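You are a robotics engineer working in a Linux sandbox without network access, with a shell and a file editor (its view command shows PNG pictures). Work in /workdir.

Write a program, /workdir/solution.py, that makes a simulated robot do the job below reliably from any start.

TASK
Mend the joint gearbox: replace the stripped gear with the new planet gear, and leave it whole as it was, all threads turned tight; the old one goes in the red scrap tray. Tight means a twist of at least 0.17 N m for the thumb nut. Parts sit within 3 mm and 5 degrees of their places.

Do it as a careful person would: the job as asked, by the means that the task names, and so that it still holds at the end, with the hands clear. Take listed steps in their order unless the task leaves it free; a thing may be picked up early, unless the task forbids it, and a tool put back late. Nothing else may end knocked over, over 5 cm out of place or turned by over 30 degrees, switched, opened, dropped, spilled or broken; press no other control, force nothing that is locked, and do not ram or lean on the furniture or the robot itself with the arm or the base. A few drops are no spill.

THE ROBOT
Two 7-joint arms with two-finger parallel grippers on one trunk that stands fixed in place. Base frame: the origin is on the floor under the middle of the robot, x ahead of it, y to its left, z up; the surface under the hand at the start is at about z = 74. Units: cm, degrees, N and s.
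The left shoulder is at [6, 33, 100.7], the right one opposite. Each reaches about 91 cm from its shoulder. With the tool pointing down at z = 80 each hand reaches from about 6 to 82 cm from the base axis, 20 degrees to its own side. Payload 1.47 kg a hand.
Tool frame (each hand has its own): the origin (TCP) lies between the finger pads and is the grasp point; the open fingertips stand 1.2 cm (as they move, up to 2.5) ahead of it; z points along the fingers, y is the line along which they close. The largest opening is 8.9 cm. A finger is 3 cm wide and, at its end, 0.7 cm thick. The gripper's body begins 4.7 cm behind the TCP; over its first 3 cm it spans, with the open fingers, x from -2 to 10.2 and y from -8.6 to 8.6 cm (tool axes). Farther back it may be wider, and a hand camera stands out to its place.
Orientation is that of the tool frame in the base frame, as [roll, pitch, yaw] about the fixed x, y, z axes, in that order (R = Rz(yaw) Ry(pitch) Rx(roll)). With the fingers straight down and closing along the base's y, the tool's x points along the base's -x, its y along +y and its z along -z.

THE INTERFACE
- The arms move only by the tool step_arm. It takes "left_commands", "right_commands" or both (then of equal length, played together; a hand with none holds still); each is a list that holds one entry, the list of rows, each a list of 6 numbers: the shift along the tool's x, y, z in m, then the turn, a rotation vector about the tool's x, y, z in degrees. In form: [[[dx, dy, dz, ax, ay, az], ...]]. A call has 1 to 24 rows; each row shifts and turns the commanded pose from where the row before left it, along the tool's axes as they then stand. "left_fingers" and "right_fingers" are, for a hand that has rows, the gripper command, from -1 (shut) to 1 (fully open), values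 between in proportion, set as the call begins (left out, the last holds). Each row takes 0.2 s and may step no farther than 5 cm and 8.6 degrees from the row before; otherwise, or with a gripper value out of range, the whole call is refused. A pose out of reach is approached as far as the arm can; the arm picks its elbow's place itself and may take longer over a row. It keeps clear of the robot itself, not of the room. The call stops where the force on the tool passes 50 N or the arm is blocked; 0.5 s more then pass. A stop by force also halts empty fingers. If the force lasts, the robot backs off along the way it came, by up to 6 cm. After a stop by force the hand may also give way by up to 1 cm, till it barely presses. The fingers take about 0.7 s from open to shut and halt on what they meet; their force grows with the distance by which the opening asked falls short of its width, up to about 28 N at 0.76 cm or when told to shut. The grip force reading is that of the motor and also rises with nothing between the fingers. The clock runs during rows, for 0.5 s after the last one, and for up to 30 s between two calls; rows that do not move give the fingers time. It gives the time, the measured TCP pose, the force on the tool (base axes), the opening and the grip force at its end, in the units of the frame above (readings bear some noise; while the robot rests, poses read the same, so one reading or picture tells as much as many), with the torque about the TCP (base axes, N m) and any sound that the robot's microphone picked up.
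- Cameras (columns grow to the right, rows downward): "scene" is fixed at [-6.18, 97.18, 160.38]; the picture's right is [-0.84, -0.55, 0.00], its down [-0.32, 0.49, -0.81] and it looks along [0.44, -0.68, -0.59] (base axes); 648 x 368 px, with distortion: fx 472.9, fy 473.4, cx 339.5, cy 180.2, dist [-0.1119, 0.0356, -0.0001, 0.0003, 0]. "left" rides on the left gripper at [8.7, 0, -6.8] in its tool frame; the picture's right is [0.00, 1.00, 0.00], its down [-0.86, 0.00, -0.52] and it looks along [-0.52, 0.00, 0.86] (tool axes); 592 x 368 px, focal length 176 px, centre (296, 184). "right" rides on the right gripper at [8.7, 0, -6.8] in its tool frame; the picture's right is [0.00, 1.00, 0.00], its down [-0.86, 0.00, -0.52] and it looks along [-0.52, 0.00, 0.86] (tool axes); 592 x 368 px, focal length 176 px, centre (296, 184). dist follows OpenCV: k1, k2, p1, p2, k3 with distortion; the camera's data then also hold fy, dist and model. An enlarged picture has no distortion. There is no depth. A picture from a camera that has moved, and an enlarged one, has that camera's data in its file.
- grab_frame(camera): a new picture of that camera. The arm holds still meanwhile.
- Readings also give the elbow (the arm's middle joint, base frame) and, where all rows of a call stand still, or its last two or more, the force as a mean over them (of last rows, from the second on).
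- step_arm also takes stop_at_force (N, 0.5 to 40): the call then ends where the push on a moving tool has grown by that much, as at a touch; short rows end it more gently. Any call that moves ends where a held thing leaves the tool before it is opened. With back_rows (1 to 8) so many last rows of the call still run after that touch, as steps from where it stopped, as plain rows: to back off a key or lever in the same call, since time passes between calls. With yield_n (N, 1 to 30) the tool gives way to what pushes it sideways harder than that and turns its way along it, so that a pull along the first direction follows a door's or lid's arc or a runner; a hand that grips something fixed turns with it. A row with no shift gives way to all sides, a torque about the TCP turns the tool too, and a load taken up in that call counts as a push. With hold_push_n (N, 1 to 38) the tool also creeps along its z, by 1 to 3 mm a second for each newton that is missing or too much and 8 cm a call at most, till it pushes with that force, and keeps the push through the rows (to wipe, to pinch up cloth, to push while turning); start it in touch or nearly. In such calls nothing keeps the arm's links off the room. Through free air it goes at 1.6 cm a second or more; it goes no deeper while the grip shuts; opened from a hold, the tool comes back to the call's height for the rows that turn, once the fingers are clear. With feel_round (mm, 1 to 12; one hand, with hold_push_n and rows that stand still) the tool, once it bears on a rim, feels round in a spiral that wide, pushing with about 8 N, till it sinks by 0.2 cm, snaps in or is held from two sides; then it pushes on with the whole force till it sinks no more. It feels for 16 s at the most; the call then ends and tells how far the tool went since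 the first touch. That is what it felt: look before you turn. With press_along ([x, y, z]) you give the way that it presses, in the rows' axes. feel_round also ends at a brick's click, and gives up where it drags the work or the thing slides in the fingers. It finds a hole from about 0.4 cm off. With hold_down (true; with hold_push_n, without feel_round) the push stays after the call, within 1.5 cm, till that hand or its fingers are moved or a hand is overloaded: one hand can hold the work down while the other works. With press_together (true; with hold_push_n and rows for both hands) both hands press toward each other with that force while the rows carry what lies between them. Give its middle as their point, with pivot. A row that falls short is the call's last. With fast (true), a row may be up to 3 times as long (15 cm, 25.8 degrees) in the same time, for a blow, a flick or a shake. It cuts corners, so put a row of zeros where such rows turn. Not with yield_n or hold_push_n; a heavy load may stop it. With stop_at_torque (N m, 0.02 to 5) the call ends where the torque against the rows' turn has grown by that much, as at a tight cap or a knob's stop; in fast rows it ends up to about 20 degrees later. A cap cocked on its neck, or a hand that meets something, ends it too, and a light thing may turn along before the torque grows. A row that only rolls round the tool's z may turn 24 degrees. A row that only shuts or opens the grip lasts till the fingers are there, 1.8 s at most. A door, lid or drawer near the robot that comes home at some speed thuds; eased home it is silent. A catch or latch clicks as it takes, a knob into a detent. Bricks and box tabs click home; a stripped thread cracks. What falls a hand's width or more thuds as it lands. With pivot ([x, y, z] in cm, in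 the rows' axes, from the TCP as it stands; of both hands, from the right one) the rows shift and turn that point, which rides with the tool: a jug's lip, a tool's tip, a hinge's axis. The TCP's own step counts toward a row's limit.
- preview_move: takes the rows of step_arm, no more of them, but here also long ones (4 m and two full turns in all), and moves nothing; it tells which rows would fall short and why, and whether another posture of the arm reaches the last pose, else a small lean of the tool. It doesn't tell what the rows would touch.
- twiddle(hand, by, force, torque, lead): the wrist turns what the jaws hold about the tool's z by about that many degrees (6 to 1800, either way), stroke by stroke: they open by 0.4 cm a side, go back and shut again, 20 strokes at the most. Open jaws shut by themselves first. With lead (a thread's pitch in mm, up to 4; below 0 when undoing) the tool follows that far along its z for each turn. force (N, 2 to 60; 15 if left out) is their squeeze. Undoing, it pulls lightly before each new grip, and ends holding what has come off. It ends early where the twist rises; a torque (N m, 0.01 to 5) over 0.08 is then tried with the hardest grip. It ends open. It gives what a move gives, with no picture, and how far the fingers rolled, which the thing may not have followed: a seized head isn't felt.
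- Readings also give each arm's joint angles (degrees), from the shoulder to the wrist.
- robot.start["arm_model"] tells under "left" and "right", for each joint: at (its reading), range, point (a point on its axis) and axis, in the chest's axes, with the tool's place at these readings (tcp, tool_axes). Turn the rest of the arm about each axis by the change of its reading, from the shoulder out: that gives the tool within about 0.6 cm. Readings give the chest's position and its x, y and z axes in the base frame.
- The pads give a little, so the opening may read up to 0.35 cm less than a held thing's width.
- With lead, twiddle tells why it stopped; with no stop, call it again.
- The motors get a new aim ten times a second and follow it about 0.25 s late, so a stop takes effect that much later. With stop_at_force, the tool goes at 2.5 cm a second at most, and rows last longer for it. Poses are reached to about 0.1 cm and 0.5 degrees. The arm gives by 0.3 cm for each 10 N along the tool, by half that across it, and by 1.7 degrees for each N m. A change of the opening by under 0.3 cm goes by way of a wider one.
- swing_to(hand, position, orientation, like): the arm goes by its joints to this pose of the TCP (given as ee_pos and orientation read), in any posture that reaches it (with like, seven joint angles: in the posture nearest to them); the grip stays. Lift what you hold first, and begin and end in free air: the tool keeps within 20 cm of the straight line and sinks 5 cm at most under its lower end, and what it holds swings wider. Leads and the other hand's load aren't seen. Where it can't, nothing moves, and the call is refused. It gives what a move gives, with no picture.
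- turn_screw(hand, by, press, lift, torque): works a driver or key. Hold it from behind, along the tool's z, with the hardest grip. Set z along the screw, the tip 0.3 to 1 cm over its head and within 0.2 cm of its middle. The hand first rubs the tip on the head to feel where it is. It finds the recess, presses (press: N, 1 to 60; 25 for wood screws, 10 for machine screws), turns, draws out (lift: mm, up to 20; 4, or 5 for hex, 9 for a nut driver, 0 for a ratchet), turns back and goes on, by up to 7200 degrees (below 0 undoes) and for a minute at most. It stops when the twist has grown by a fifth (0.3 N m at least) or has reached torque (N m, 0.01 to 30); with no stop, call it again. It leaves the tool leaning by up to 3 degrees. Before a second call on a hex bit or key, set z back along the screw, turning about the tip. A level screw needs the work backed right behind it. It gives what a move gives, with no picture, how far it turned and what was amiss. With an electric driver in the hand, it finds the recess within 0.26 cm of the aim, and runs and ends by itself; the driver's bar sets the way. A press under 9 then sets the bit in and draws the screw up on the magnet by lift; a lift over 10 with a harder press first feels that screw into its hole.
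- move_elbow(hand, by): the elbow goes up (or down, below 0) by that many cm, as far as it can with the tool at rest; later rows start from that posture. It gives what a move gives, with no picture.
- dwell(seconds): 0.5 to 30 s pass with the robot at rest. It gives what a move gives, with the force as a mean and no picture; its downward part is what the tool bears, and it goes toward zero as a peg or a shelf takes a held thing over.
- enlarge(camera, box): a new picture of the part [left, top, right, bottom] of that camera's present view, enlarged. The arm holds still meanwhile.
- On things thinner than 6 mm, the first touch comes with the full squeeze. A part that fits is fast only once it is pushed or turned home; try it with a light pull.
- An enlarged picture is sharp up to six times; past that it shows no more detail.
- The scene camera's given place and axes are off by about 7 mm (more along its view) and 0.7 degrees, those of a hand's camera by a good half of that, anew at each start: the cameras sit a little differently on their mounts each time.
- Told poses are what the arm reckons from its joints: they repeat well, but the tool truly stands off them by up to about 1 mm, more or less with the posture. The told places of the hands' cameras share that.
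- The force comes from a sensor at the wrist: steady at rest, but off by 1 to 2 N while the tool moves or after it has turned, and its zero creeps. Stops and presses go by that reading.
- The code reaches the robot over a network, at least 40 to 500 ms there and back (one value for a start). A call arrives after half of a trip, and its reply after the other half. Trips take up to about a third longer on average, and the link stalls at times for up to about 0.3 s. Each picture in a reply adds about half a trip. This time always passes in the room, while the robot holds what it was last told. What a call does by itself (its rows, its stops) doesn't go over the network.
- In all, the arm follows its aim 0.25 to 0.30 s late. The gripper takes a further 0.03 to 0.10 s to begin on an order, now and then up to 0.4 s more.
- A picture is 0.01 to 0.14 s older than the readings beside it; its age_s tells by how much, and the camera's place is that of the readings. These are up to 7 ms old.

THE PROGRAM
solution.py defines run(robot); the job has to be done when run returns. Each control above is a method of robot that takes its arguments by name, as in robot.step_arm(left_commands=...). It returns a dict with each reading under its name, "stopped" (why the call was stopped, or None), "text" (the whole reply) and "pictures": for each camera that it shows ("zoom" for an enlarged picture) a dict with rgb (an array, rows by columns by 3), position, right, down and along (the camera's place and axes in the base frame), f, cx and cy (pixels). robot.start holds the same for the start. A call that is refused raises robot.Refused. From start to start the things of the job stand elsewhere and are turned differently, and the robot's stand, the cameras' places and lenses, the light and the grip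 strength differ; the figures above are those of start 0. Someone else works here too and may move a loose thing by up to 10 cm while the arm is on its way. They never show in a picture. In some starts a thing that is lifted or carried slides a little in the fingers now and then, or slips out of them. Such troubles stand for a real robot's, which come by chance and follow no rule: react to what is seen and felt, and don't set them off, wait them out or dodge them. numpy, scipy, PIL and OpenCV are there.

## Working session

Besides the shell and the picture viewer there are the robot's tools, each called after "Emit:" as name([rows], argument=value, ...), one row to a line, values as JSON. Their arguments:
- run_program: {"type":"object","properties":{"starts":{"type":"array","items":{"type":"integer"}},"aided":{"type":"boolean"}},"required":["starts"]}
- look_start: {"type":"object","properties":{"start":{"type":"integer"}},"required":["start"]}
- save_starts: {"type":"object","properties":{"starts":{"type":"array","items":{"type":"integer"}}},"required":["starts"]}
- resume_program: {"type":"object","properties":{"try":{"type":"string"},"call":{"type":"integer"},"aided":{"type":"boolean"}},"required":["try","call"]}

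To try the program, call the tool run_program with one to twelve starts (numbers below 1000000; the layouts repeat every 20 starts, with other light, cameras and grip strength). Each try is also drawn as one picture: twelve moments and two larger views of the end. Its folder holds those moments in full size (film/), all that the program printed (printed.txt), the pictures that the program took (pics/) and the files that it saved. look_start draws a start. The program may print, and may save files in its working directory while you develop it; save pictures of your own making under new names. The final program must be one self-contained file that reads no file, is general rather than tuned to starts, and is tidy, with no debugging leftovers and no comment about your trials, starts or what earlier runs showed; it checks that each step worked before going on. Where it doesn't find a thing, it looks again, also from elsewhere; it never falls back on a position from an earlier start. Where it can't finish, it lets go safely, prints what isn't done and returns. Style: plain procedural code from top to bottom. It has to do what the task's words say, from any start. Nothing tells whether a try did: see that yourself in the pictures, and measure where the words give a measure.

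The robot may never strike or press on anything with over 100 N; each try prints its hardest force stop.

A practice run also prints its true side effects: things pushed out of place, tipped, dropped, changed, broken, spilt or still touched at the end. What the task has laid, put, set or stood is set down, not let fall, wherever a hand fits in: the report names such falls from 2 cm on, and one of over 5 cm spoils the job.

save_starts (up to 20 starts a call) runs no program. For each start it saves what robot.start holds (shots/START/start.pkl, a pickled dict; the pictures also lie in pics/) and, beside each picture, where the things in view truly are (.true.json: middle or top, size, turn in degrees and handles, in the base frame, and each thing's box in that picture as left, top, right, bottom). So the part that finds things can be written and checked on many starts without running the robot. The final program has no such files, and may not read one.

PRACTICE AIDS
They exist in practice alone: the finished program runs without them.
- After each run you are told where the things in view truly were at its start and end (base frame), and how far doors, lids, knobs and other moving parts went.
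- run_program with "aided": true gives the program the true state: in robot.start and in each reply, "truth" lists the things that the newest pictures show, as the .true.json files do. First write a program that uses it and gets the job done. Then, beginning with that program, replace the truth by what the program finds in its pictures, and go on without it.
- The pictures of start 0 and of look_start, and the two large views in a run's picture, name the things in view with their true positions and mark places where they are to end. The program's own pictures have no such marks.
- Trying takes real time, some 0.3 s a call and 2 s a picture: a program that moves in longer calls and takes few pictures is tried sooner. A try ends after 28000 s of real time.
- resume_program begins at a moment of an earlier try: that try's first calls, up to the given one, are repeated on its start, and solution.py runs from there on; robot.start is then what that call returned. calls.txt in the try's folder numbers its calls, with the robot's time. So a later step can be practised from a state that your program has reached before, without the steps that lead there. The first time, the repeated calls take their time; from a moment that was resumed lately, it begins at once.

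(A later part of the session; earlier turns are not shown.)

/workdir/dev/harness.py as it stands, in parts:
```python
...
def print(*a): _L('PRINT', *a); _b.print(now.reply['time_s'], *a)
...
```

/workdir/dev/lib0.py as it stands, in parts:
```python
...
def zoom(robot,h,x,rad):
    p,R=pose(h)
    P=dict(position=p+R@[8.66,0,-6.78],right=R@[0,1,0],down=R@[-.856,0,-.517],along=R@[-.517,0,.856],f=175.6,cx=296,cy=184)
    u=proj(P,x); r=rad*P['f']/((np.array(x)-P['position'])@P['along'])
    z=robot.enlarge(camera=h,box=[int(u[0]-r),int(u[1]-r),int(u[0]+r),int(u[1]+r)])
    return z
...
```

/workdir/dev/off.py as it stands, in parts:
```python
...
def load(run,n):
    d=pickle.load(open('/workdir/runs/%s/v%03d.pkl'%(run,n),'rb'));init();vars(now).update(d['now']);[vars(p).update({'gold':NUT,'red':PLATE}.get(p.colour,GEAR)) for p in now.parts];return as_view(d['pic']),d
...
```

Emit:
run_program(starts=[417301,652842,93823,770464,208585,345726,861047,529368,14689,983210,476531,690754])

```text
start 417301: the program ran to its end; ended at 1022 s after 421 calls; force stops 0; side effects: none; picture: runs/018_start417301/film.png
truly, at the start (base frame, cm): joint motor middle [36.5, -3.5, 78.2], turned -81.0 degrees; ring gear middle [36.5, -3.5, 78.9], turned 9.0 degrees; sun gear middle [36.5, -3.5, 79.6], turned -81.0 degrees; planet gear middle [40.5, -2.9, 79.6], turned 9.0 degrees; planet gear middle [50.7, -22.7, 75.3], turned -2.0 degrees; planet gear middle [35.0, -7.3, 79.6], turned -111.0 degrees; keeper plate middle [37.5, -3.3, 81.9], turned -81.0 degrees; thumb nut middle [40.5, -2.9, 82.4], turned -81.0 degrees; thumb nut middle [34.0, -0.3, 82.4], turned -81.0 degrees; thumb nut middle [35.0, -7.2, 82.4], turned -81.0 degrees; stripped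 gear middle [34.0, -0.4, 79.6], turned 129.0 degrees; red scrap tray top [46.5, 15.5, 74.4], turned -90.0 degrees; orange plug middle [39.4, -36.9, 74.7], turned 0.0 degrees; red plug middle [33.2, -36.9, 74.7], turned 0.0 degrees; scrap tray middle [46.5, 15.5, 75.5], turned -90.0 degrees; black plug middle [27.0, -36.9, 74.6], turned 0.0 degrees
truly, at the end (base frame, cm): joint motor middle [36.5, -3.5, 78.2], turned -82.0 degrees; ring gear middle [36.5, -3.5, 78.9], turned 8.0 degrees; sun gear middle [36.5, -3.5, 79.6], turned -82.0 degrees; planet gear middle [40.5, -2.9, 79.6], turned 8.0 degrees; planet gear middle [34.0, -0.3, 79.6], turned 33.0 degrees; planet gear middle [35.0, -7.3, 79.6], turned -112.0 degrees; keeper plate middle [37.6, -3.4, 81.9], turned -82.0 degrees; thumb nut middle [40.5, -2.9, 82.5], turned -42.0 degrees; thumb nut middle [34.0, -0.3, 82.5], turned 34.0 degrees; thumb nut middle [35.0, -7.3, 82.5], turned -42.0 degrees; stripped gear middle [46.5, 15.6, 75.7], turned 129.0 degrees; red scrap tray top [46.5, 15.5, 74.4], turned -90.0 degrees; red plug middle [33.2, -36.9, 74.7], turned 0.0 degrees; black plug middle [27.0, -36.9, 74.6], turned 0.0 degrees; orange plug middle [39.4, -36.9, 74.7], turned 0.0 degrees
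The gearbox is mended.

start 652842: the program ran to its end; ended at 990 s after 452 calls; force stops 0; side effects: none; picture: runs/018_start652842/film.png
truly, at the start (base frame, cm): joint motor middle [44.7, 2.2, 78.2], turned -107.0 degrees; ring gear middle [44.7, 2.2, 78.9], turned -17.0 degrees; sun gear middle [44.7, 2.2, 79.6], turned -107.0 degrees; planet gear middle [48.6, 1.0, 79.6], turned -17.0 degrees; planet gear middle [27.3, -10.0, 75.3], turned -16.0 degrees; planet gear middle [41.7, -0.5, 79.6], turned -137.0 degrees; keeper plate middle [45.7, 1.9, 81.9], turned -107.0 degrees; thumb nut middle [48.5, 1.0, 82.4], turned -107.0 degrees; thumb nut middle [43.8, 6.2, 82.4], turned -107.0 degrees; thumb nut middle [41.7, -0.5, 82.4], turned -107.0 degrees; stripped gear middle [43.8, 6.1, 79.6], turned 103.0 degrees; red scrap tray top [46.5, 20.5, 74.4], turned -90.0 degrees; scrap tray middle [46.5, 20.5, 75.5], turned -90.0 degrees; orange plug middle [39.4, -31.9, 74.7], turned 0.0 degrees; red plug middle [33.2, -31.9, 74.7], turned 0.0 degrees; black plug middle [27.0, -31.9, 74.6], turned 0.0 degrees
truly, at the end (base frame, cm): joint motor middle [44.6, 2.3, 78.2], turned -107.0 degrees; ring gear middle [44.7, 2.2, 78.9], turned -17.0 degrees; sun gear middle [44.7, 2.2, 79.6], turned -107.0 degrees; planet gear middle [48.5, 1.0, 79.6], turned -17.0 degrees; planet gear middle [43.8, 6.2, 79.6], turned -16.0 degrees; planet gear middle [41.7, -0.5, 79.6], turned -137.0 degrees; keeper plate middle [45.6, 1.9, 81.9], turned -107.0 degrees; thumb nut middle [48.5, 1.0, 82.4], turned 86.0 degrees; thumb nut middle [43.8, 6.2, 82.4], turned -157.0 degrees; thumb nut middle [41.7, -0.5, 82.4], turned 176.0 degrees;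 stripped gear middle [46.4, 20.5, 75.7], turned 103.0 degrees; red scrap tray top [46.5, 20.5, 74.4], turned -90.0 degrees; red plug middle [33.2, -31.9, 74.7], turned 0.0 degrees; black plug middle [27.0, -31.9, 74.6], turned 0.0 degrees; orange plug middle [39.4, -31.9, 74.7], turned 0.0 degrees
The gearbox is mended.

start 93823: the program ran to its end; ended at 1256 s after 494 calls; force stops 0; side effects: none; picture: runs/018_start93823/film.png
truly, at the start (base frame, cm): joint motor middle [50.2, -4.7, 78.2], turned -62.0 degrees; ring gear middle [50.2, -4.7, 78.9], turned 28.0 degrees; sun gear middle [50.2, -4.7, 79.6], turned -62.0 degrees; planet gear middle [53.8, -2.7, 79.6], turned 28.0 degrees; planet gear middle [48.7, -26.8, 75.3], turned 119.0 degrees; planet gear middle [50.1, -8.7, 79.6], turned -92.0 degrees; keeper plate middle [51.1, -4.2, 81.9], turned -62.0 degrees; thumb nut middle [53.8, -2.7, 82.4], turned -62.0 degrees; thumb nut middle [46.8, -2.5, 82.4], turned -62.0 degrees; thumb nut middle [50.1, -8.7, 82.4], turned -62.0 degrees; stripped gear middle [46.8, -2.6, 79.6], turned 148.0 degrees; red scrap tray top [51.5, 15.5, 74.4], turned -90.0 degrees; orange plug middle [44.4, -36.9, 74.7], turned 0.0 degrees; red plug middle [38.2, -36.9, 74.7], turned 0.0 degrees; scrap tray middle [51.5, 15.5, 75.5], turned -90.0 degrees; black plug middle [32.0, -36.9, 74.6], turned 0.0 degrees
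truly, at the end (base frame, cm): joint motor middle [50.2, -4.7, 78.2], turned -62.0 degrees; ring gear middle [50.2, -4.7, 78.9], turned 28.0 degrees; sun gear middle [50.2, -4.7, 79.6], turned -62.0 degrees; planet gear middle [53.7, -2.8, 79.6], turned 28.0 degrees; planet gear middle [46.7, -2.5, 79.6], turned 124.0 degrees; planet gear middle [50.0, -8.7, 79.6], turned -92.0 degrees; keeper plate middle [51.1, -4.2, 81.9], turned -62.0 degrees; thumb nut middle [53.7, -2.8, 82.4], turned -127.0 degrees; thumb nut middle [46.7, -2.5, 82.4], turned 118.0 degrees; thumb nut middle [50.0, -8.7, 82.4], turned -36.0 degrees; stripped gear middle [51.7, 15.3, 75.7], turned 178.0 degrees; red scrap tray top [51.5, 15.5, 74.4], turned -90.0 degrees; black plug middle [32.0, -36.9, 74.6], turned 0.0 degrees; red plug middle [38.2, -36.9, 74.7], turned 0.0 degrees; orange plug middle [44.4, -36.9, 74.7], turned 0.0 degrees
Trying to put on the new gear: the fingers met something on their way to the new gear.
The gearbox is mended.

start 770464: the program ran to its end; ended at 1030 s after 455 calls; force stops 0; side effects: none; picture: runs/018_start770464/film.png
truly, at the start (base frame, cm): joint motor middle [41.2, -14.7, 78.2], turned -106.0 degrees; ring gear middle [41.2, -14.7, 78.9], turned -16.0 degrees; sun gear middle [41.2, -14.7, 79.6], turned -106.0 degrees; planet gear middle [45.1, -15.8, 79.6], turned -16.0 degrees; planet gear middle [56.3, -7.3, 75.3], turned -73.0 degrees; planet gear middle [38.2, -17.5, 79.6], turned -136.0 degrees; keeper plate middle [42.2, -15.0, 81.9], turned -106.0 degrees; thumb nut middle [45.1, -15.8, 82.4], turned -106.0 degrees; thumb nut middle [40.2, -10.8, 82.4], turned -106.0 degrees; thumb nut middle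 [38.3, -17.5, 82.4], turned -106.0 degrees; stripped gear middle [40.2, -10.9, 79.6], turned 104.0 degrees; red scrap tray top [56.5, 10.5, 74.4], turned -90.0 degrees; scrap tray middle [56.5, 10.5, 75.5], turned -90.0 degrees; black plug middle [37.0, -41.9, 74.6], turned 0.0 degrees; red plug middle [43.2, -41.9, 74.7], turned 0.0 degrees; orange plug middle [49.4, -41.9, 74.7], turned 0.0 degrees
truly, at the end (base frame, cm): joint motor middle [41.1, -14.7, 78.2], turned -106.0 degrees; ring gear middle [41.1, -14.7, 78.9], turned -16.0 degrees; sun gear middle [41.1, -14.7, 79.6], turned -106.0 degrees; planet gear middle [45.1, -15.8, 79.6], turned -16.0 degrees; planet gear middle [40.2, -10.8, 79.6], turned -112.0 degrees; planet gear middle [38.2, -17.6, 79.6], turned -136.0 degrees; keeper plate middle [42.2, -15.0, 81.9], turned -106.0 degrees; thumb nut middle [45.0, -15.8, 82.4], turned 71.0 degrees; thumb nut middle [40.2, -10.8, 82.4], turned 99.0 degrees; thumb nut middle [38.2, -17.6, 82.4], turned 148.0 degrees; stripped gear middle [56.7, 10.5, 75.7], turned 134.0 degrees; red scrap tray top [56.5, 10.5, 74.4], turned -90.0 degrees; black plug middle [37.0, -41.9, 74.6], turned 0.0 degrees; red plug middle [43.2, -41.9, 74.7], turned 0.0 degrees; orange plug middle [49.4, -41.9, 74.7], turned 0.0 degrees
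The gearbox is mended.

start 208585: the program ran to its end; ended at 967 s after 449 calls; force stops 0; side effects: none; picture: runs/018_start208585/film.png
truly, at the start (base frame, cm): joint motor middle [50.7, -9.2, 78.2], turned -80.0 degrees; ring gear middle [50.7, -9.2, 78.9], turned 10.0 degrees; sun gear middle [50.7, -9.2, 79.6], turned -80.0 degrees; planet gear middle [54.7, -8.5, 79.6], turned 10.0 degrees; planet gear middle [40.5, -28.1, 75.3], turned 144.0 degrees; planet gear middle [49.3, -13.0, 79.6], turned -110.0 degrees; keeper plate middle [51.8, -9.0, 81.9], turned -80.0 degrees; thumb nut middle [54.7, -8.5, 82.4], turned -80.0 degrees; thumb nut middle [48.1, -6.1, 82.4], turned -80.0 degrees; thumb nut middle [49.3, -13.0, 82.4], turned -80.0 degrees; stripped gear middle [48.2, -6.1, 79.6], turned 130.0 degrees; red scrap tray top [56.5, 10.5, 74.4], turned -90.0 degrees; scrap tray middle [56.5, 10.5, 75.5], turned -90.0 degrees; red plug middle [43.2, -41.9, 74.7], turned 0.0 degrees; black plug middle [37.0, -41.9, 74.6], turned 0.0 degrees; orange plug middle [49.4, -41.9, 74.7], turned 0.0 degrees
truly, at the end (base frame, cm): joint motor middle [50.7, -9.2, 78.2], turned -80.0 degrees; ring gear middle [50.7, -9.2, 78.9], turned 10.0 degrees; sun gear middle [50.7, -9.2, 79.6], turned -80.0 degrees; planet gear middle [54.7, -8.5, 79.6], turned 10.0 degrees; planet gear middle [48.1, -6.1, 79.6], turned 178.0 degrees; planet gear middle [49.3, -13.0, 79.6], turned -110.0 degrees; keeper plate middle [51.8, -9.1, 81.9], turned -81.0 degrees; thumb nut middle [54.7, -8.5, 82.5], turned -129.0 degrees; thumb nut middle [48.1, -6.1, 82.5], turned -117.0 degrees; thumb nut middle [49.3, -13.0, 82.4], turned -131.0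 degrees; stripped gear middle [56.6, 10.6, 75.7], turned 130.0 degrees; red scrap tray top [56.5, 10.5, 74.4], turned -90.0 degrees; black plug middle [37.0, -41.9, 74.6], turned 0.0 degrees; red plug middle [43.2, -41.9, 74.7], turned 0.0 degrees; orange plug middle [49.4, -41.9, 74.7], turned 0.0 degrees
The gearbox is mended.

start 345726: the program ran to its end; ended at 1018 s after 454 calls; force stops 0; side effects: none; picture: runs/018_start345726/film.png
truly, at the start (base frame, cm): joint motor middle [55.9, -11.6, 78.2], turned -86.0 degrees; ring gear middle [55.9, -11.6, 78.9], turned 4.0 degrees; sun gear middle [55.9, -11.6, 79.6], turned -86.0 degrees; planet gear middle [60.0, -11.3, 79.6], turned 4.0 degrees; planet gear middle [56.8, -29.7, 75.3], turned 124.0 degrees; planet gear middle [54.2, -15.3, 79.6], turned -116.0 degrees; keeper plate middle [57.0, -11.5, 81.9], turned -86.0 degrees; thumb nut middle [60.0, -11.3, 82.4], turned -86.0 degrees; thumb nut middle [53.6, -8.3, 82.4], turned -86.0 degrees; thumb nut middle [54.2, -15.3, 82.4], turned -86.0 degrees; stripped gear middle [53.7, -8.3, 79.6], turned 124.0 degrees; red scrap tray top [61.5, 10.5, 74.4], turned -90.0 degrees; black plug middle [42.0, -41.9, 74.6], turned 0.0 degrees; red plug middle [48.2, -41.9, 74.7], turned 0.0 degrees; orange plug middle [54.4, -41.9, 74.7], turned 0.0 degrees; scrap tray middle [61.5, 10.5, 75.5], turned -90.0 degrees
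truly, at the end (base frame, cm): joint motor middle [55.9, -11.6, 78.2], turned -86.0 degrees; ring gear middle [55.9, -11.6, 78.9], turned 4.0 degrees; sun gear middle [55.9, -11.6, 79.6], turned -86.0 degrees; planet gear middle [59.9, -11.3, 79.6], turned 4.0 degrees; planet gear middle [53.6, -8.3, 79.6], turned 149.0 degrees; planet gear middle [54.1, -15.3, 79.6], turned -116.0 degrees; keeper plate middle [56.9, -11.6, 81.9], turned -86.0 degrees; thumb nut middle [59.9, -11.3, 82.4], turned 125.0 degrees; thumb nut middle [53.6, -8.3, 82.4], turned -109.0 degrees; thumb nut middle [54.1, -15.3, 82.4], turned 128.0 degrees; stripped gear middle [61.5, 10.4, 75.7], turned 151.0 degrees; red scrap tray top [61.5, 10.5, 74.4], turned -90.0 degrees; black plug middle [42.0, -41.9, 74.6], turned 0.0 degrees; red plug middle [48.2, -41.9, 74.7], turned 0.0 degrees; orange plug middle [54.4, -41.9, 74.7], turned 0.0 degrees
The gearbox is mended.

start 861047: the program ran to its end; ended at 1105 s after 452 calls; force stops 0; side effects: none; picture: runs/018_start861047/film.png
truly, at the start (base frame, cm): joint motor middle [36.7, -10.0, 78.2], turned -132.0 degrees; ring gear middle [36.7, -10.0, 78.9], turned -42.0 degrees; sun gear middle [36.7, -10.0, 79.6], turned -132.0 degrees; planet gear middle [39.7, -12.7, 79.6], turned -42.0 degrees; planet gear middle [60.1, -15.6, 75.3], turned -107.0 degrees; planet gear middle [32.8, -11.3, 79.6], turned -162.0 degrees; keeper plate middle [37.5, -10.7, 81.9], turned -132.0 degrees; thumb nut middle [39.7, -12.7, 82.4], turned -132.0 degrees; thumb nut middle [37.6, -6.1, 82.4], turned -132.0 degrees; thumb nut middle [32.9, -11.3, 82.4], turned -132.0 degrees; stripped gear middle [37.6, -6.1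, 79.6], turned 78.0 degrees; red scrap tray top [46.5, 10.5, 74.4], turned -90.0 degrees; scrap tray middle [46.5, 10.5, 75.5], turned -90.0 degrees; orange plug middle [39.4, -41.9, 74.7], turned 0.0 degrees; red plug middle [33.2, -41.9, 74.7], turned 0.0 degrees; black plug middle [27.0, -41.9, 74.6], turned 0.0 degrees
truly, at the end (base frame, cm): joint motor middle [36.7, -10.1, 78.2], turned -132.0 degrees; ring gear middle [36.7, -10.1, 78.9], turned -42.0 degrees; sun gear middle [36.7, -10.1, 79.6], turned -132.0 degrees; planet gear middle [39.7, -12.8, 79.6], turned -42.0 degrees; planet gear middle [37.5, -6.1, 79.6], turned -138.0 degrees; planet gear middle [32.8, -11.3, 79.6], turned -162.0 degrees; keeper plate middle [37.5, -10.7, 81.9], turned -132.0 degrees; thumb nut middle [39.7, -12.8, 82.5], turned -176.0 degrees; thumb nut middle [37.5, -6.1, 82.5], turned -98.0 degrees; thumb nut middle [32.8, -11.3, 82.5], turned -73.0 degrees; stripped gear middle [46.4, 10.3, 75.7], turned 78.0 degrees; red scrap tray top [46.5, 10.5, 74.4], turned -90.0 degrees; red plug middle [33.2, -41.9, 74.7], turned 0.0 degrees; black plug middle [27.0, -41.9, 74.6], turned 0.0 degrees; orange plug middle [39.4, -41.9, 74.7], turned 0.0 degrees
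Trying to put on the new gear: the fingers did not close on the new gear.
Trying to put on the third thumb nut: the third thumb nut slipped out of the fingers.
The gearbox is mended.

start 529368: the program ran to its end; ended at 463 s after 210 calls; force stops 0; side effects: none; picture: runs/018_start529368/film.png
truly, at the start (base frame, cm): joint motor middle [51.6, -14.5, 78.2], turned -98.0 degrees; ring gear middle [51.6, -14.5, 78.9], turned -8.0 degrees; sun gear middle [51.6, -14.5, 79.6], turned -98.0 degrees; planet gear middle [55.6, -15.1, 79.6], turned -8.0 degrees; planet gear middle [32.8, -19.3, 75.3], turned 140.0 degrees; planet gear middle [49.1, -17.8, 79.6], turned -128.0 degrees; keeper plate middle [52.6, -14.7, 81.9], turned -98.0 degrees; thumb nut middle [55.6, -15.1, 82.4], turned -98.0 degrees; thumb nut middle [50.0, -10.8, 82.4], turned -98.0 degrees; thumb nut middle [49.1, -17.7, 82.4], turned -98.0 degrees; stripped gear middle [50.1, -10.9, 79.6], turned 112.0 degrees; red scrap tray top [31.4, -4.9, 74.4], turned -44.0 degrees; scrap tray middle [31.4, -4.9, 75.5], turned -44.0 degrees; gearbox leaflet middle [73.9, -6.3, 87.3], turned -92.0 degrees; orange plug middle [39.4, -41.9, 74.7], turned 0.0 degrees; red plug middle [33.2, -41.9, 74.7], turned 0.0 degrees
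truly, at the end (base frame, cm): joint motor middle [51.6, -14.5, 78.2], turned -98.0 degrees; ring gear middle [51.6, -14.5, 78.9], turned -8.0 degrees; sun gear middle [51.6, -14.5, 79.6], turned -98.0 degrees; planet gear middle [55.6, -15.1, 79.6], turned -8.0 degrees; planet gear middle [32.8, -19.3, 75.3], turned 140.0 degrees; planet gear middle [49.1, -17.8, 79.6], turned -128.0 degrees; keeper plate middle [52.6, -14.7, 81.9], turned -98.0 degrees; thumb nut middle [55.0, 1.5, 74.9], turned 143.0 degrees; thumb nut middle [55.1, -5.1, 74.9], turned 50.0 degrees; thumb nut middle [49.1, -17.7, 82.4], turned -98.0 degrees; stripped gear middle [50.1, -10.9, 79.6], turned 112.0 degrees; red scrap tray top [31.4, -4.9, 74.4], turned -44.0 degrees; red plug middle [33.2, -41.9, 74.7], turned 0.0 degrees; black plug middle [27.0, -41.9, 74.6], turned 0.0 degrees; orange plug middle [39.4, -41.9, 74.7], turned 0.0 degrees
Trying to take off the second thumb nut: the second thumb nut slipped out of the fingers.
Trying to take off the second thumb nut: the second thumb nut is still on the gearbox.
Trying to take off the second thumb nut: the fingers met something on their way to the second thumb nut.
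Trying to take off the second thumb nut: the fingers met something on their way to the second thumb nut.
Trying to take off the second thumb nut: the fingers met something on their way to the second thumb nut.
Trying to take off the second thumb nut: the fingers met something on their way to the second thumb nut.
Trying to take off the second thumb nut: the fingers met something on their way to the second thumb nut.
Trying to take off the second thumb nut: the fingers met something on their way to the second thumb nut.
Trying to take off the second thumb nut: the fingers met something on their way to the second thumb nut.
Trying to take off the second thumb nut: the fingers met something on their way to the second thumb nut.
Not done: take off the second thumb nut; take off the third thumb nut; take off the keeper plate; lay the stripped gear in the scrap tray; put on the new gear; put on the keeper plate; put on the first thumb nut; put on the second thumb nut; put on the third thumb nut; see that the stripped gear is still in the tray

start 14689: the program ran to its end; ended at 1137 s after 524 calls; force stops 0; side effects: none; picture: runs/018_start14689/film.png
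truly, at the start (base frame, cm): joint motor middle [30.1, -5.6, 78.2], turned -84.0 degrees; ring gear middle [30.1, -5.6, 78.9], turned 6.0 degrees; sun gear middle [30.1, -5.6, 79.6], turned -84.0 degrees; planet gear middle [34.1, -5.2, 79.6], turned 6.0 degrees; planet gear middle [50.8, -8.2, 75.3], turned -137.0 degrees; planet gear middle [28.5, -9.4, 79.6], turned -114.0 degrees; keeper plate middle [31.1, -5.5, 81.9], turned -84.0 degrees; thumb nut middle [34.1, -5.2, 82.4], turned -84.0 degrees; thumb nut middle [27.7, -2.4, 82.4], turned -84.0 degrees; thumb nut middle [28.5, -9.4, 82.4], turned -84.0 degrees; stripped gear middle [27.7, -2.4, 79.6], turned 126.0 degrees; red scrap tray top [46.5, 5.5, 74.4], turned -90.0 degrees; scrap tray middle [46.5, 5.5, 75.5], turned -90.0 degrees; orange plug middle [39.4, -46.9, 74.7], turned 0.0 degrees; red plug middle [33.2, -46.9, 74.7], turned 0.0 degrees; black plug middle [27.0, -46.9, 74.6], turned 0.0 degrees
truly, at the end (base frame, cm): joint motor middle [30.1, -5.7, 78.2], turned -83.0 degrees; ring gear middle [30.1, -5.7, 78.9], turned 7.0 degrees; sun gear middle [30.1, -5.6, 79.6], turned -83.0 degrees; planet gear middle [34.1, -5.2, 79.6], turned 7.0 degrees; planet gear middle [27.7, -2.4, 79.6], turned -113.0 degrees; planet gear middle [28.4, -9.4, 79.6], turned -113.0 degrees; keeper plate middle [29.6, -6.6, 81.9], turned 157.0 degrees; thumb nut middle [34.1, -5.2, 82.4], turned 9.0 degrees; thumb nut middle [27.7, -2.4, 82.4], turned -138.0 degrees; thumb nut middle [28.5, -9.4, 82.4], turned 150.0 degrees; stripped gear middle [46.6, 5.4, 75.7], turned 126.0 degrees; red scrap tray top [46.5, 5.5, 74.4], turned -90.0 degrees; red plug middle [33.2, -46.9, 74.7], turned 0.0 degrees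; black plug middle [27.0, -46.9, 74.6], turned 0.0 degrees; orange plug middle [39.4, -46.9, 74.7], turned 0.0 degrees
Trying to put on the keeper plate: the keeper plate slipped out of the fingers.
Trying to put on the keeper plate: the keeper plate slipped out of the fingers.
Trying to put on the keeper plate: the fingers met something on their way to the keeper plate.
The gearbox is mended.

start 983210: the program ran to its end; ended at 977 s after 443 calls; force stops 0; side effects: none; picture: runs/018_start983210/film.png
truly, at the start (base frame, cm): joint motor middle [38.2, -15.3, 78.2], turned -64.0 degrees; ring gear middle [38.2, -15.3, 78.9], turned 26.0 degrees; sun gear middle [38.2, -15.3, 79.6], turned -64.0 degrees; planet gear middle [41.8, -13.5, 79.6], turned 26.0 degrees; planet gear middle [56.0, -24.7, 75.3], turned -120.0 degrees; planet gear middle [37.9, -19.4, 79.6], turned -94.0 degrees; keeper plate middle [39.1, -14.9, 81.9], turned -64.0 degrees; thumb nut middle [41.8, -13.5, 82.4], turned -64.0 degrees; thumb nut middle [34.8, -13.1, 82.4], turned -64.0 degrees; thumb nut middle [37.9, -19.4, 82.4], turned -64.0 degrees; stripped gear middle [34.9, -13.1, 79.6], turned 146.0 degrees; red scrap tray top [51.5, 5.5, 74.4], turned -90.0 degrees; scrap tray middle [51.5, 5.5, 75.5], turned -90.0 degrees; red plug middle [38.2, -46.9, 74.7], turned 0.0 degrees; black plug middle [32.0, -46.9, 74.6], turned 0.0 degrees; orange plug middle [44.4, -46.9, 74.7], turned 0.0 degrees
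truly, at the end (base frame, cm): joint motor middle [38.1, -15.3, 78.2], turned -63.0 degrees; ring gear middle [38.1, -15.3, 78.9], turned 27.0 degrees; sun gear middle [38.1, -15.3, 79.6], turned -63.0 degrees; planet gear middle [41.7, -13.5, 79.6], turned 27.0 degrees; planet gear middle [34.7, -13.1, 79.6], turned -69.0 degrees; planet gear middle [37.8, -19.4, 79.6], turned -93.0 degrees; keeper plate middle [39.0, -14.9, 81.9], turned -63.0 degrees; thumb nut middle [41.7, -13.5, 82.4], turned 78.0 degrees; thumb nut middle [34.7, -13.1, 82.4], turned -65.0 degrees; thumb nut middle [37.8, -19.4, 82.4], turned 175.0 degrees; stripped gear middle [51.6, 5.5, 75.7], turned 146.0 degrees; red scrap tray top [51.5, 5.5, 74.4], turned -90.0 degrees; black plug middle [32.0, -46.9, 74.6], turned 0.0 degrees; red plug middle [38.2, -46.9, 74.7], turned 0.0 degrees; orange plug middle [44.4, -46.9, 74.7], turned 0.0 degrees
Trying to put on the keeper plate: the fingers did not close on the keeper plate.
The gearbox is mended.

start 476531: the program ran to its end; ended at 1037 s after 451 calls; force stops 0; side effects: none; picture: runs/018_start476531/film.png
truly, at the start (base frame, cm): joint motor middle [45.0, 5.6, 78.2], turned -90.0 degrees; ring gear middle [45.0, 5.6, 78.9], turned 0.0 degrees; sun gear middle [45.0, 5.6, 79.6], turned -90.0 degrees; planet gear middle [49.0, 5.6, 79.6], turned 0.0 degrees; planet gear middle [60.3, 0.7, 75.3], turned -162.0 degrees; planet gear middle [43.0, 2.0, 79.6], turned -120.0 degrees; keeper plate middle [46.0, 5.6, 81.9], turned -90.0 degrees; thumb nut middle [49.0, 5.6, 82.4], turned -90.0 degrees; thumb nut middle [42.9, 9.1, 82.4], turned -90.0 degrees; thumb nut middle [43.0, 2.0, 82.4], turned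 -90.0 degrees; stripped gear middle [42.9, 9.0, 79.6], turned 120.0 degrees; red scrap tray top [51.5, 25.5, 74.4], turned -90.0 degrees; scrap tray middle [51.5, 25.5, 75.5], turned -90.0 degrees; red plug middle [38.2, -26.9, 74.7], turned 0.0 degrees; black plug middle [32.0, -26.9, 74.6], turned 0.0 degrees; orange plug middle [44.4, -26.9, 74.7], turned 0.0 degrees
truly, at the end (base frame, cm): joint motor middle [44.9, 5.6, 78.2], turned -89.0 degrees; ring gear middle [44.9, 5.6, 78.9], turned 1.0 degrees; sun gear middle [44.9, 5.6, 79.6], turned -89.0 degrees; planet gear middle [49.0, 5.6, 79.6], turned 1.0 degrees; planet gear middle [42.9, 9.0, 79.6], turned -119.0 degrees; planet gear middle [42.9, 2.0, 79.6], turned -119.0 degrees; keeper plate middle [46.0, 5.5, 81.9], turned -89.0 degrees; thumb nut middle [49.0, 5.6, 82.5], turned -25.0 degrees; thumb nut middle [42.9, 9.0, 82.5], turned -19.0 degrees; thumb nut middle [43.0, 2.0, 82.5], turned -137.0 degrees; stripped gear middle [51.4, 25.5, 75.7], turned 121.0 degrees; red scrap tray top [51.5, 25.5, 74.4], turned -90.0 degrees; black plug middle [32.0, -26.9, 74.6], turned 0.0 degrees; red plug middle [38.2, -26.9, 74.7], turned 0.0 degrees; orange plug middle [44.4, -26.9, 74.7], turned 0.0 degrees
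The gearbox is mended.

start 690754: the program ran to its end; ended at 959 s after 448 calls; force stops 0; side effects: none; picture: runs/018_start690754/film.png
truly, at the start (base frame, cm): joint motor middle [32.7, -17.7, 78.2], turned -78.0 degrees; ring gear middle [32.7, -17.7, 78.9], turned 12.0 degrees; sun gear middle [32.7, -17.7, 79.6], turned -78.0 degrees; planet gear middle [36.6, -16.8, 79.6], turned 12.0 degrees; planet gear middle [54.1, -23.9, 75.3], turned -122.0 degrees; planet gear middle [31.4, -21.6, 79.6], turned -108.0 degrees; keeper plate middle [33.7, -17.5, 81.9], turned -78.0 degrees; thumb nut middle [36.6, -16.8, 82.4], turned -78.0 degrees; thumb nut middle [29.9, -14.7, 82.4], turned -78.0 degrees; thumb nut middle [31.4, -21.6, 82.4], turned -78.0 degrees; stripped gear middle [30.0, -14.8, 79.6], turned 132.0 degrees; red scrap tray top [50.9, -3.9, 74.4], turned 83.0 degrees; scrap tray middle [50.9, -3.9, 75.5], turned 83.0 degrees; gearbox leaflet middle [71.1, -1.0, 87.3], turned -89.0 degrees; orange plug middle [39.4, -36.9, 74.7], turned 0.0 degrees; red plug middle [33.2, -36.9, 74.7], turned 0.0 degrees
truly, at the end (base frame, cm): joint motor middle [32.7, -17.8, 78.2], turned -78.0 degrees; ring gear middle [32.7, -17.8, 78.9], turned 12.0 degrees; sun gear middle [32.7, -17.8, 79.6], turned -78.0 degrees; planet gear middle [36.6, -16.9, 79.6], turned 12.0 degrees; planet gear middle [30.0, -14.8, 79.6], turned -155.0 degrees; planet gear middle [31.4, -21.6, 79.6], turned -108.0 degrees; keeper plate middle [33.7, -17.6, 81.9], turned -78.0 degrees; thumb nut middle [36.6, -17.0, 82.4], turned -100.0 degrees; thumb nut middle [30.0, -14.8, 82.4], turned 131.0 degrees; thumb nut middle [31.4, -21.6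, 82.4], turned 114.0 degrees; stripped gear middle [51.0, -4.0, 75.7], turned 132.0 degrees; red scrap tray top [50.9, -3.9, 74.4], turned 83.0 degrees; red plug middle [33.2, -36.9, 74.7], turned 0.0 degrees; black plug middle [27.0, -36.9, 74.6], turned 0.0 degrees; orange plug middle [39.4, -36.9, 74.7], turned 0.0 degrees
Trying to put on the keeper plate: the fingers did not close on the keeper plate.
The gearbox is mended.
```

```bash
cd /workdir; d=runs/018_start529368; ls $d/pics | grep png | tail -42 | tr '\n' ' '; echo; ls $d/film; tail -22 $d/calls.txt | awk '{printf "%s:%s:%s ", $1,$2,substr($4,1,2)}'; python3 - <<'E'
import json,numpy as np,glob
from PIL import Image
d='runs/018_start529368/pics/'
z=sorted(glob.glob(d+'*zoom.png'))
ims=[]
for f in (z[-1],z[-9],z[-10]):
    j=json.load(open(f.replace('png','json'))); print(f,j.get('position'),j['along'])
    ims.append(np.array(Image.open(f).convert('RGB').resize((518,322))))
ims.append(np.array(Image.open(sorted(glob.glob(d+'*right.png'))[-1]).convert('RGB').crop((222,60,444,198)).resize((518,322))))
Image.fromarray(np.vstack([np.hstack(ims[:2]),np.hstack(ims[2:])])).save('pics/m.png')
E
```

```text
000_left.png 000_right.png 000_scene.png 007_right.png 011_right.png 013_zoom.png 015_zoom.png 018_zoom.png 020_zoom.png 023_zoom.png 025_zoom.png 027_zoom.png 030_zoom.png 032_zoom.png 037_right.png 039_zoom.png 041_zoom.png 094_zoom.png 098_right.png 100_zoom.png 103_zoom.png 147_right.png 149_zoom.png 152_right.png 155_zoom.png 159_right.png 161_zoom.png 170_right.png 173_zoom.png 182_right.png 184_zoom.png 193_right.png 195_zoom.png 204_right.png 206_zoom.png 215_right.png 218_zoom.png 226_right.png 229_zoom.png 237_right.png 240_zoom.png 
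00_0s.png
01_21s.png
02_56s.png
03_79s.png
04_114s.png
05_136s.png
06_171s.png
07_207s.png
08_261s.png
09_313s.png
10_393s.png
11_463s.png
189:409.9:st 190:413.0:sw 191:413.2:gr 192:417.7:st 193:417.9:en 194:419.4:st 195:424.9:st 196:426.1:st 197:427.4:st 198:432.3:st 199:434.0:st 200:437.1:sw 201:437.3:gr 202:441.6:st 203:441.8:en 204:443.5:st 205:449.0:st 206:450.3:st 207:451.6:st 208:456.5:st 209:458.2:st 210:462.6:sw runs/018_start529368/pics/240_zoom.png [57.4, 3.14, 93.83] [-0.1289, -0.5047, -0.8536]
runs/018_start529368/pics/155_zoom.png [57.43, 3.02, 93.68] [-0.1335, -0.5025, -0.8542]
runs/018_start529368/pics/149_zoom.png [36.06, 0.06, 93.89] [0.5168, 0.0027, -0.8561]
```

View /workdir/pics/m.png

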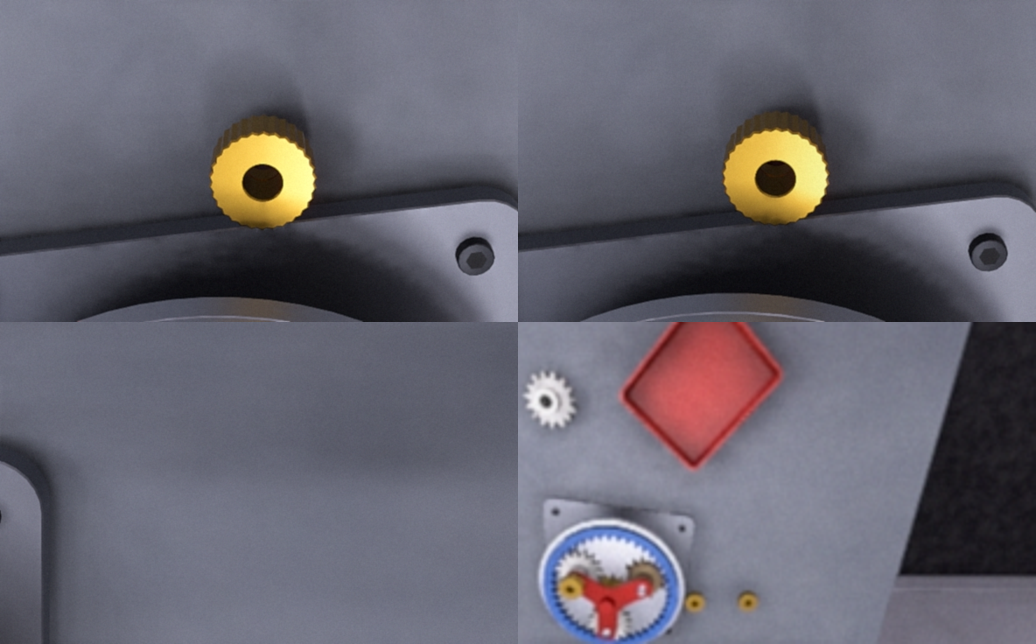

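```bash
cd /workdir; cat > solution.py <<'E'
import numpy as np
from PIL import Image
def run(robot):
    def p(r): print(r['right_ee_pos'], r['right_orientation'], r['right_wrist_force'], r['right_moment'], r['right_gripper_width'], r['stopped'])
    p(robot.start)
    a=robot.grab_frame(camera='right')['pictures']['right']['rgb']
    s=robot.grab_frame(camera='scene')['pictures']['scene']
    d=np.array([54,-7,80])-s['position']; u=s['cx']+s['f']*(d@s['right'])/(d@s['along']); v=s['cy']+s['f']*(d@s['down'])/(d@s['along'])
    b=robot.enlarge(camera='scene',box=[int(u-60),int(v-34),int(u+60),int(v+34)])['pictures']['zoom']['rgb']
    Image.fromarray(np.hstack([a,np.array(Image.fromarray(b).resize((648,368)))])).save('both.png')
    for i in range(3): p(robot.step_arm(right_commands=[[[0,0,0.002,0,0,0],[0]*6]]))
E
```

```text
(no output)
```

Emit:
resume_program(try="018_start529368", call=205, aided=true)

```text
start 529368: the program ran to its end; ended at 453 s after 6 calls; force stops 0; side effects: gb base is still touched; picture: runs/019_start529368/film.png
truly, at the start (base frame, cm): joint motor middle [51.6, -14.5, 78.2], turned -98.0 degrees; ring gear middle [51.6, -14.5, 78.9], turned -8.0 degrees; sun gear middle [51.6, -14.5, 79.6], turned -98.0 degrees; planet gear middle [55.6, -15.1, 79.6], turned -8.0 degrees; planet gear middle [32.8, -19.3, 75.3], turned 140.0 degrees; planet gear middle [49.1, -17.8, 79.6], turned -128.0 degrees; keeper plate middle [52.6, -14.7, 81.9], turned -98.0 degrees; thumb nut middle [55.6, -15.1, 82.4], turned -98.0 degrees; thumb nut middle [50.0, -10.8, 82.4], turned -98.0 degrees; thumb nut middle [49.1, -17.7, 82.4], turned -98.0 degrees; stripped gear middle [50.1, -10.9, 79.6], turned 112.0 degrees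; red scrap tray top [31.4, -4.9, 74.4], turned -44.0 degrees; scrap tray middle [31.4, -4.9, 75.5], turned -44.0 degrees; gearbox leaflet middle [73.9, -6.3, 87.3], turned -92.0 degrees; orange plug middle [39.4, -41.9, 74.7], turned 0.0 degrees; red plug middle [33.2, -41.9, 74.7], turned 0.0 degrees
truly, at the end (base frame, cm): joint motor middle [51.6, -14.5, 78.2], turned -98.0 degrees; ring gear middle [51.6, -14.5, 78.9], turned -8.0 degrees; sun gear middle [51.6, -14.5, 79.6], turned -98.0 degrees; planet gear middle [55.6, -15.1, 79.6], turned -8.0 degrees; planet gear middle [32.8, -19.3, 75.3], turned 140.0 degrees; planet gear middle [49.1, -17.8, 79.6], turned -128.0 degrees; keeper plate middle [52.6, -14.7, 81.9], turned -98.0 degrees; thumb nut middle [55.0, 1.5, 74.9], turned 143.0 degrees; thumb nut middle [55.1, -5.1, 74.9], turned 50.0 degrees; thumb nut middle [49.1, -17.7, 82.4], turned -98.0 degrees; stripped gear middle [50.1, -10.9, 79.6], turned 112.0 degrees; red scrap tray top [31.4, -4.9, 74.4], turned -44.0 degrees; gearbox leaflet middle [73.9, -6.3, 87.3], turned -92.0 degrees; scrap tray middle [31.4, -4.9, 75.5], turned -44.0 degrees; orange plug middle [39.4, -41.9, 74.7], turned 0.0 degrees
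[55.03, -5.11, 77.79] [-179.8, -0.2, 75.2] [0.0, 0.2, 0.0] [-0.03, 0.01, 0.0] 3.6 None
[55.03, -5.09, 77.6] [-179.8, -0.2, 75.2] [-0.1, 0.2, 0.2] [-0.03, -0.01, 0.0] 3.6 None
[55.08, -5.09, 77.55] [-180.0, -0.1, 75.1] [-0.7, -0.7, 3.6] [-0.1, 0.01, -0.03] 3.6 None
[55.19, -5.1, 77.5] [179.6, -0.1, 75.0] [-0.2, -1.7, 5.8] [-0.18, -0.04, -0.03] 3.65 None
```

```bash
cd /workdir; cp dev/main_016.py solution.py
```

```text
(no output)
```

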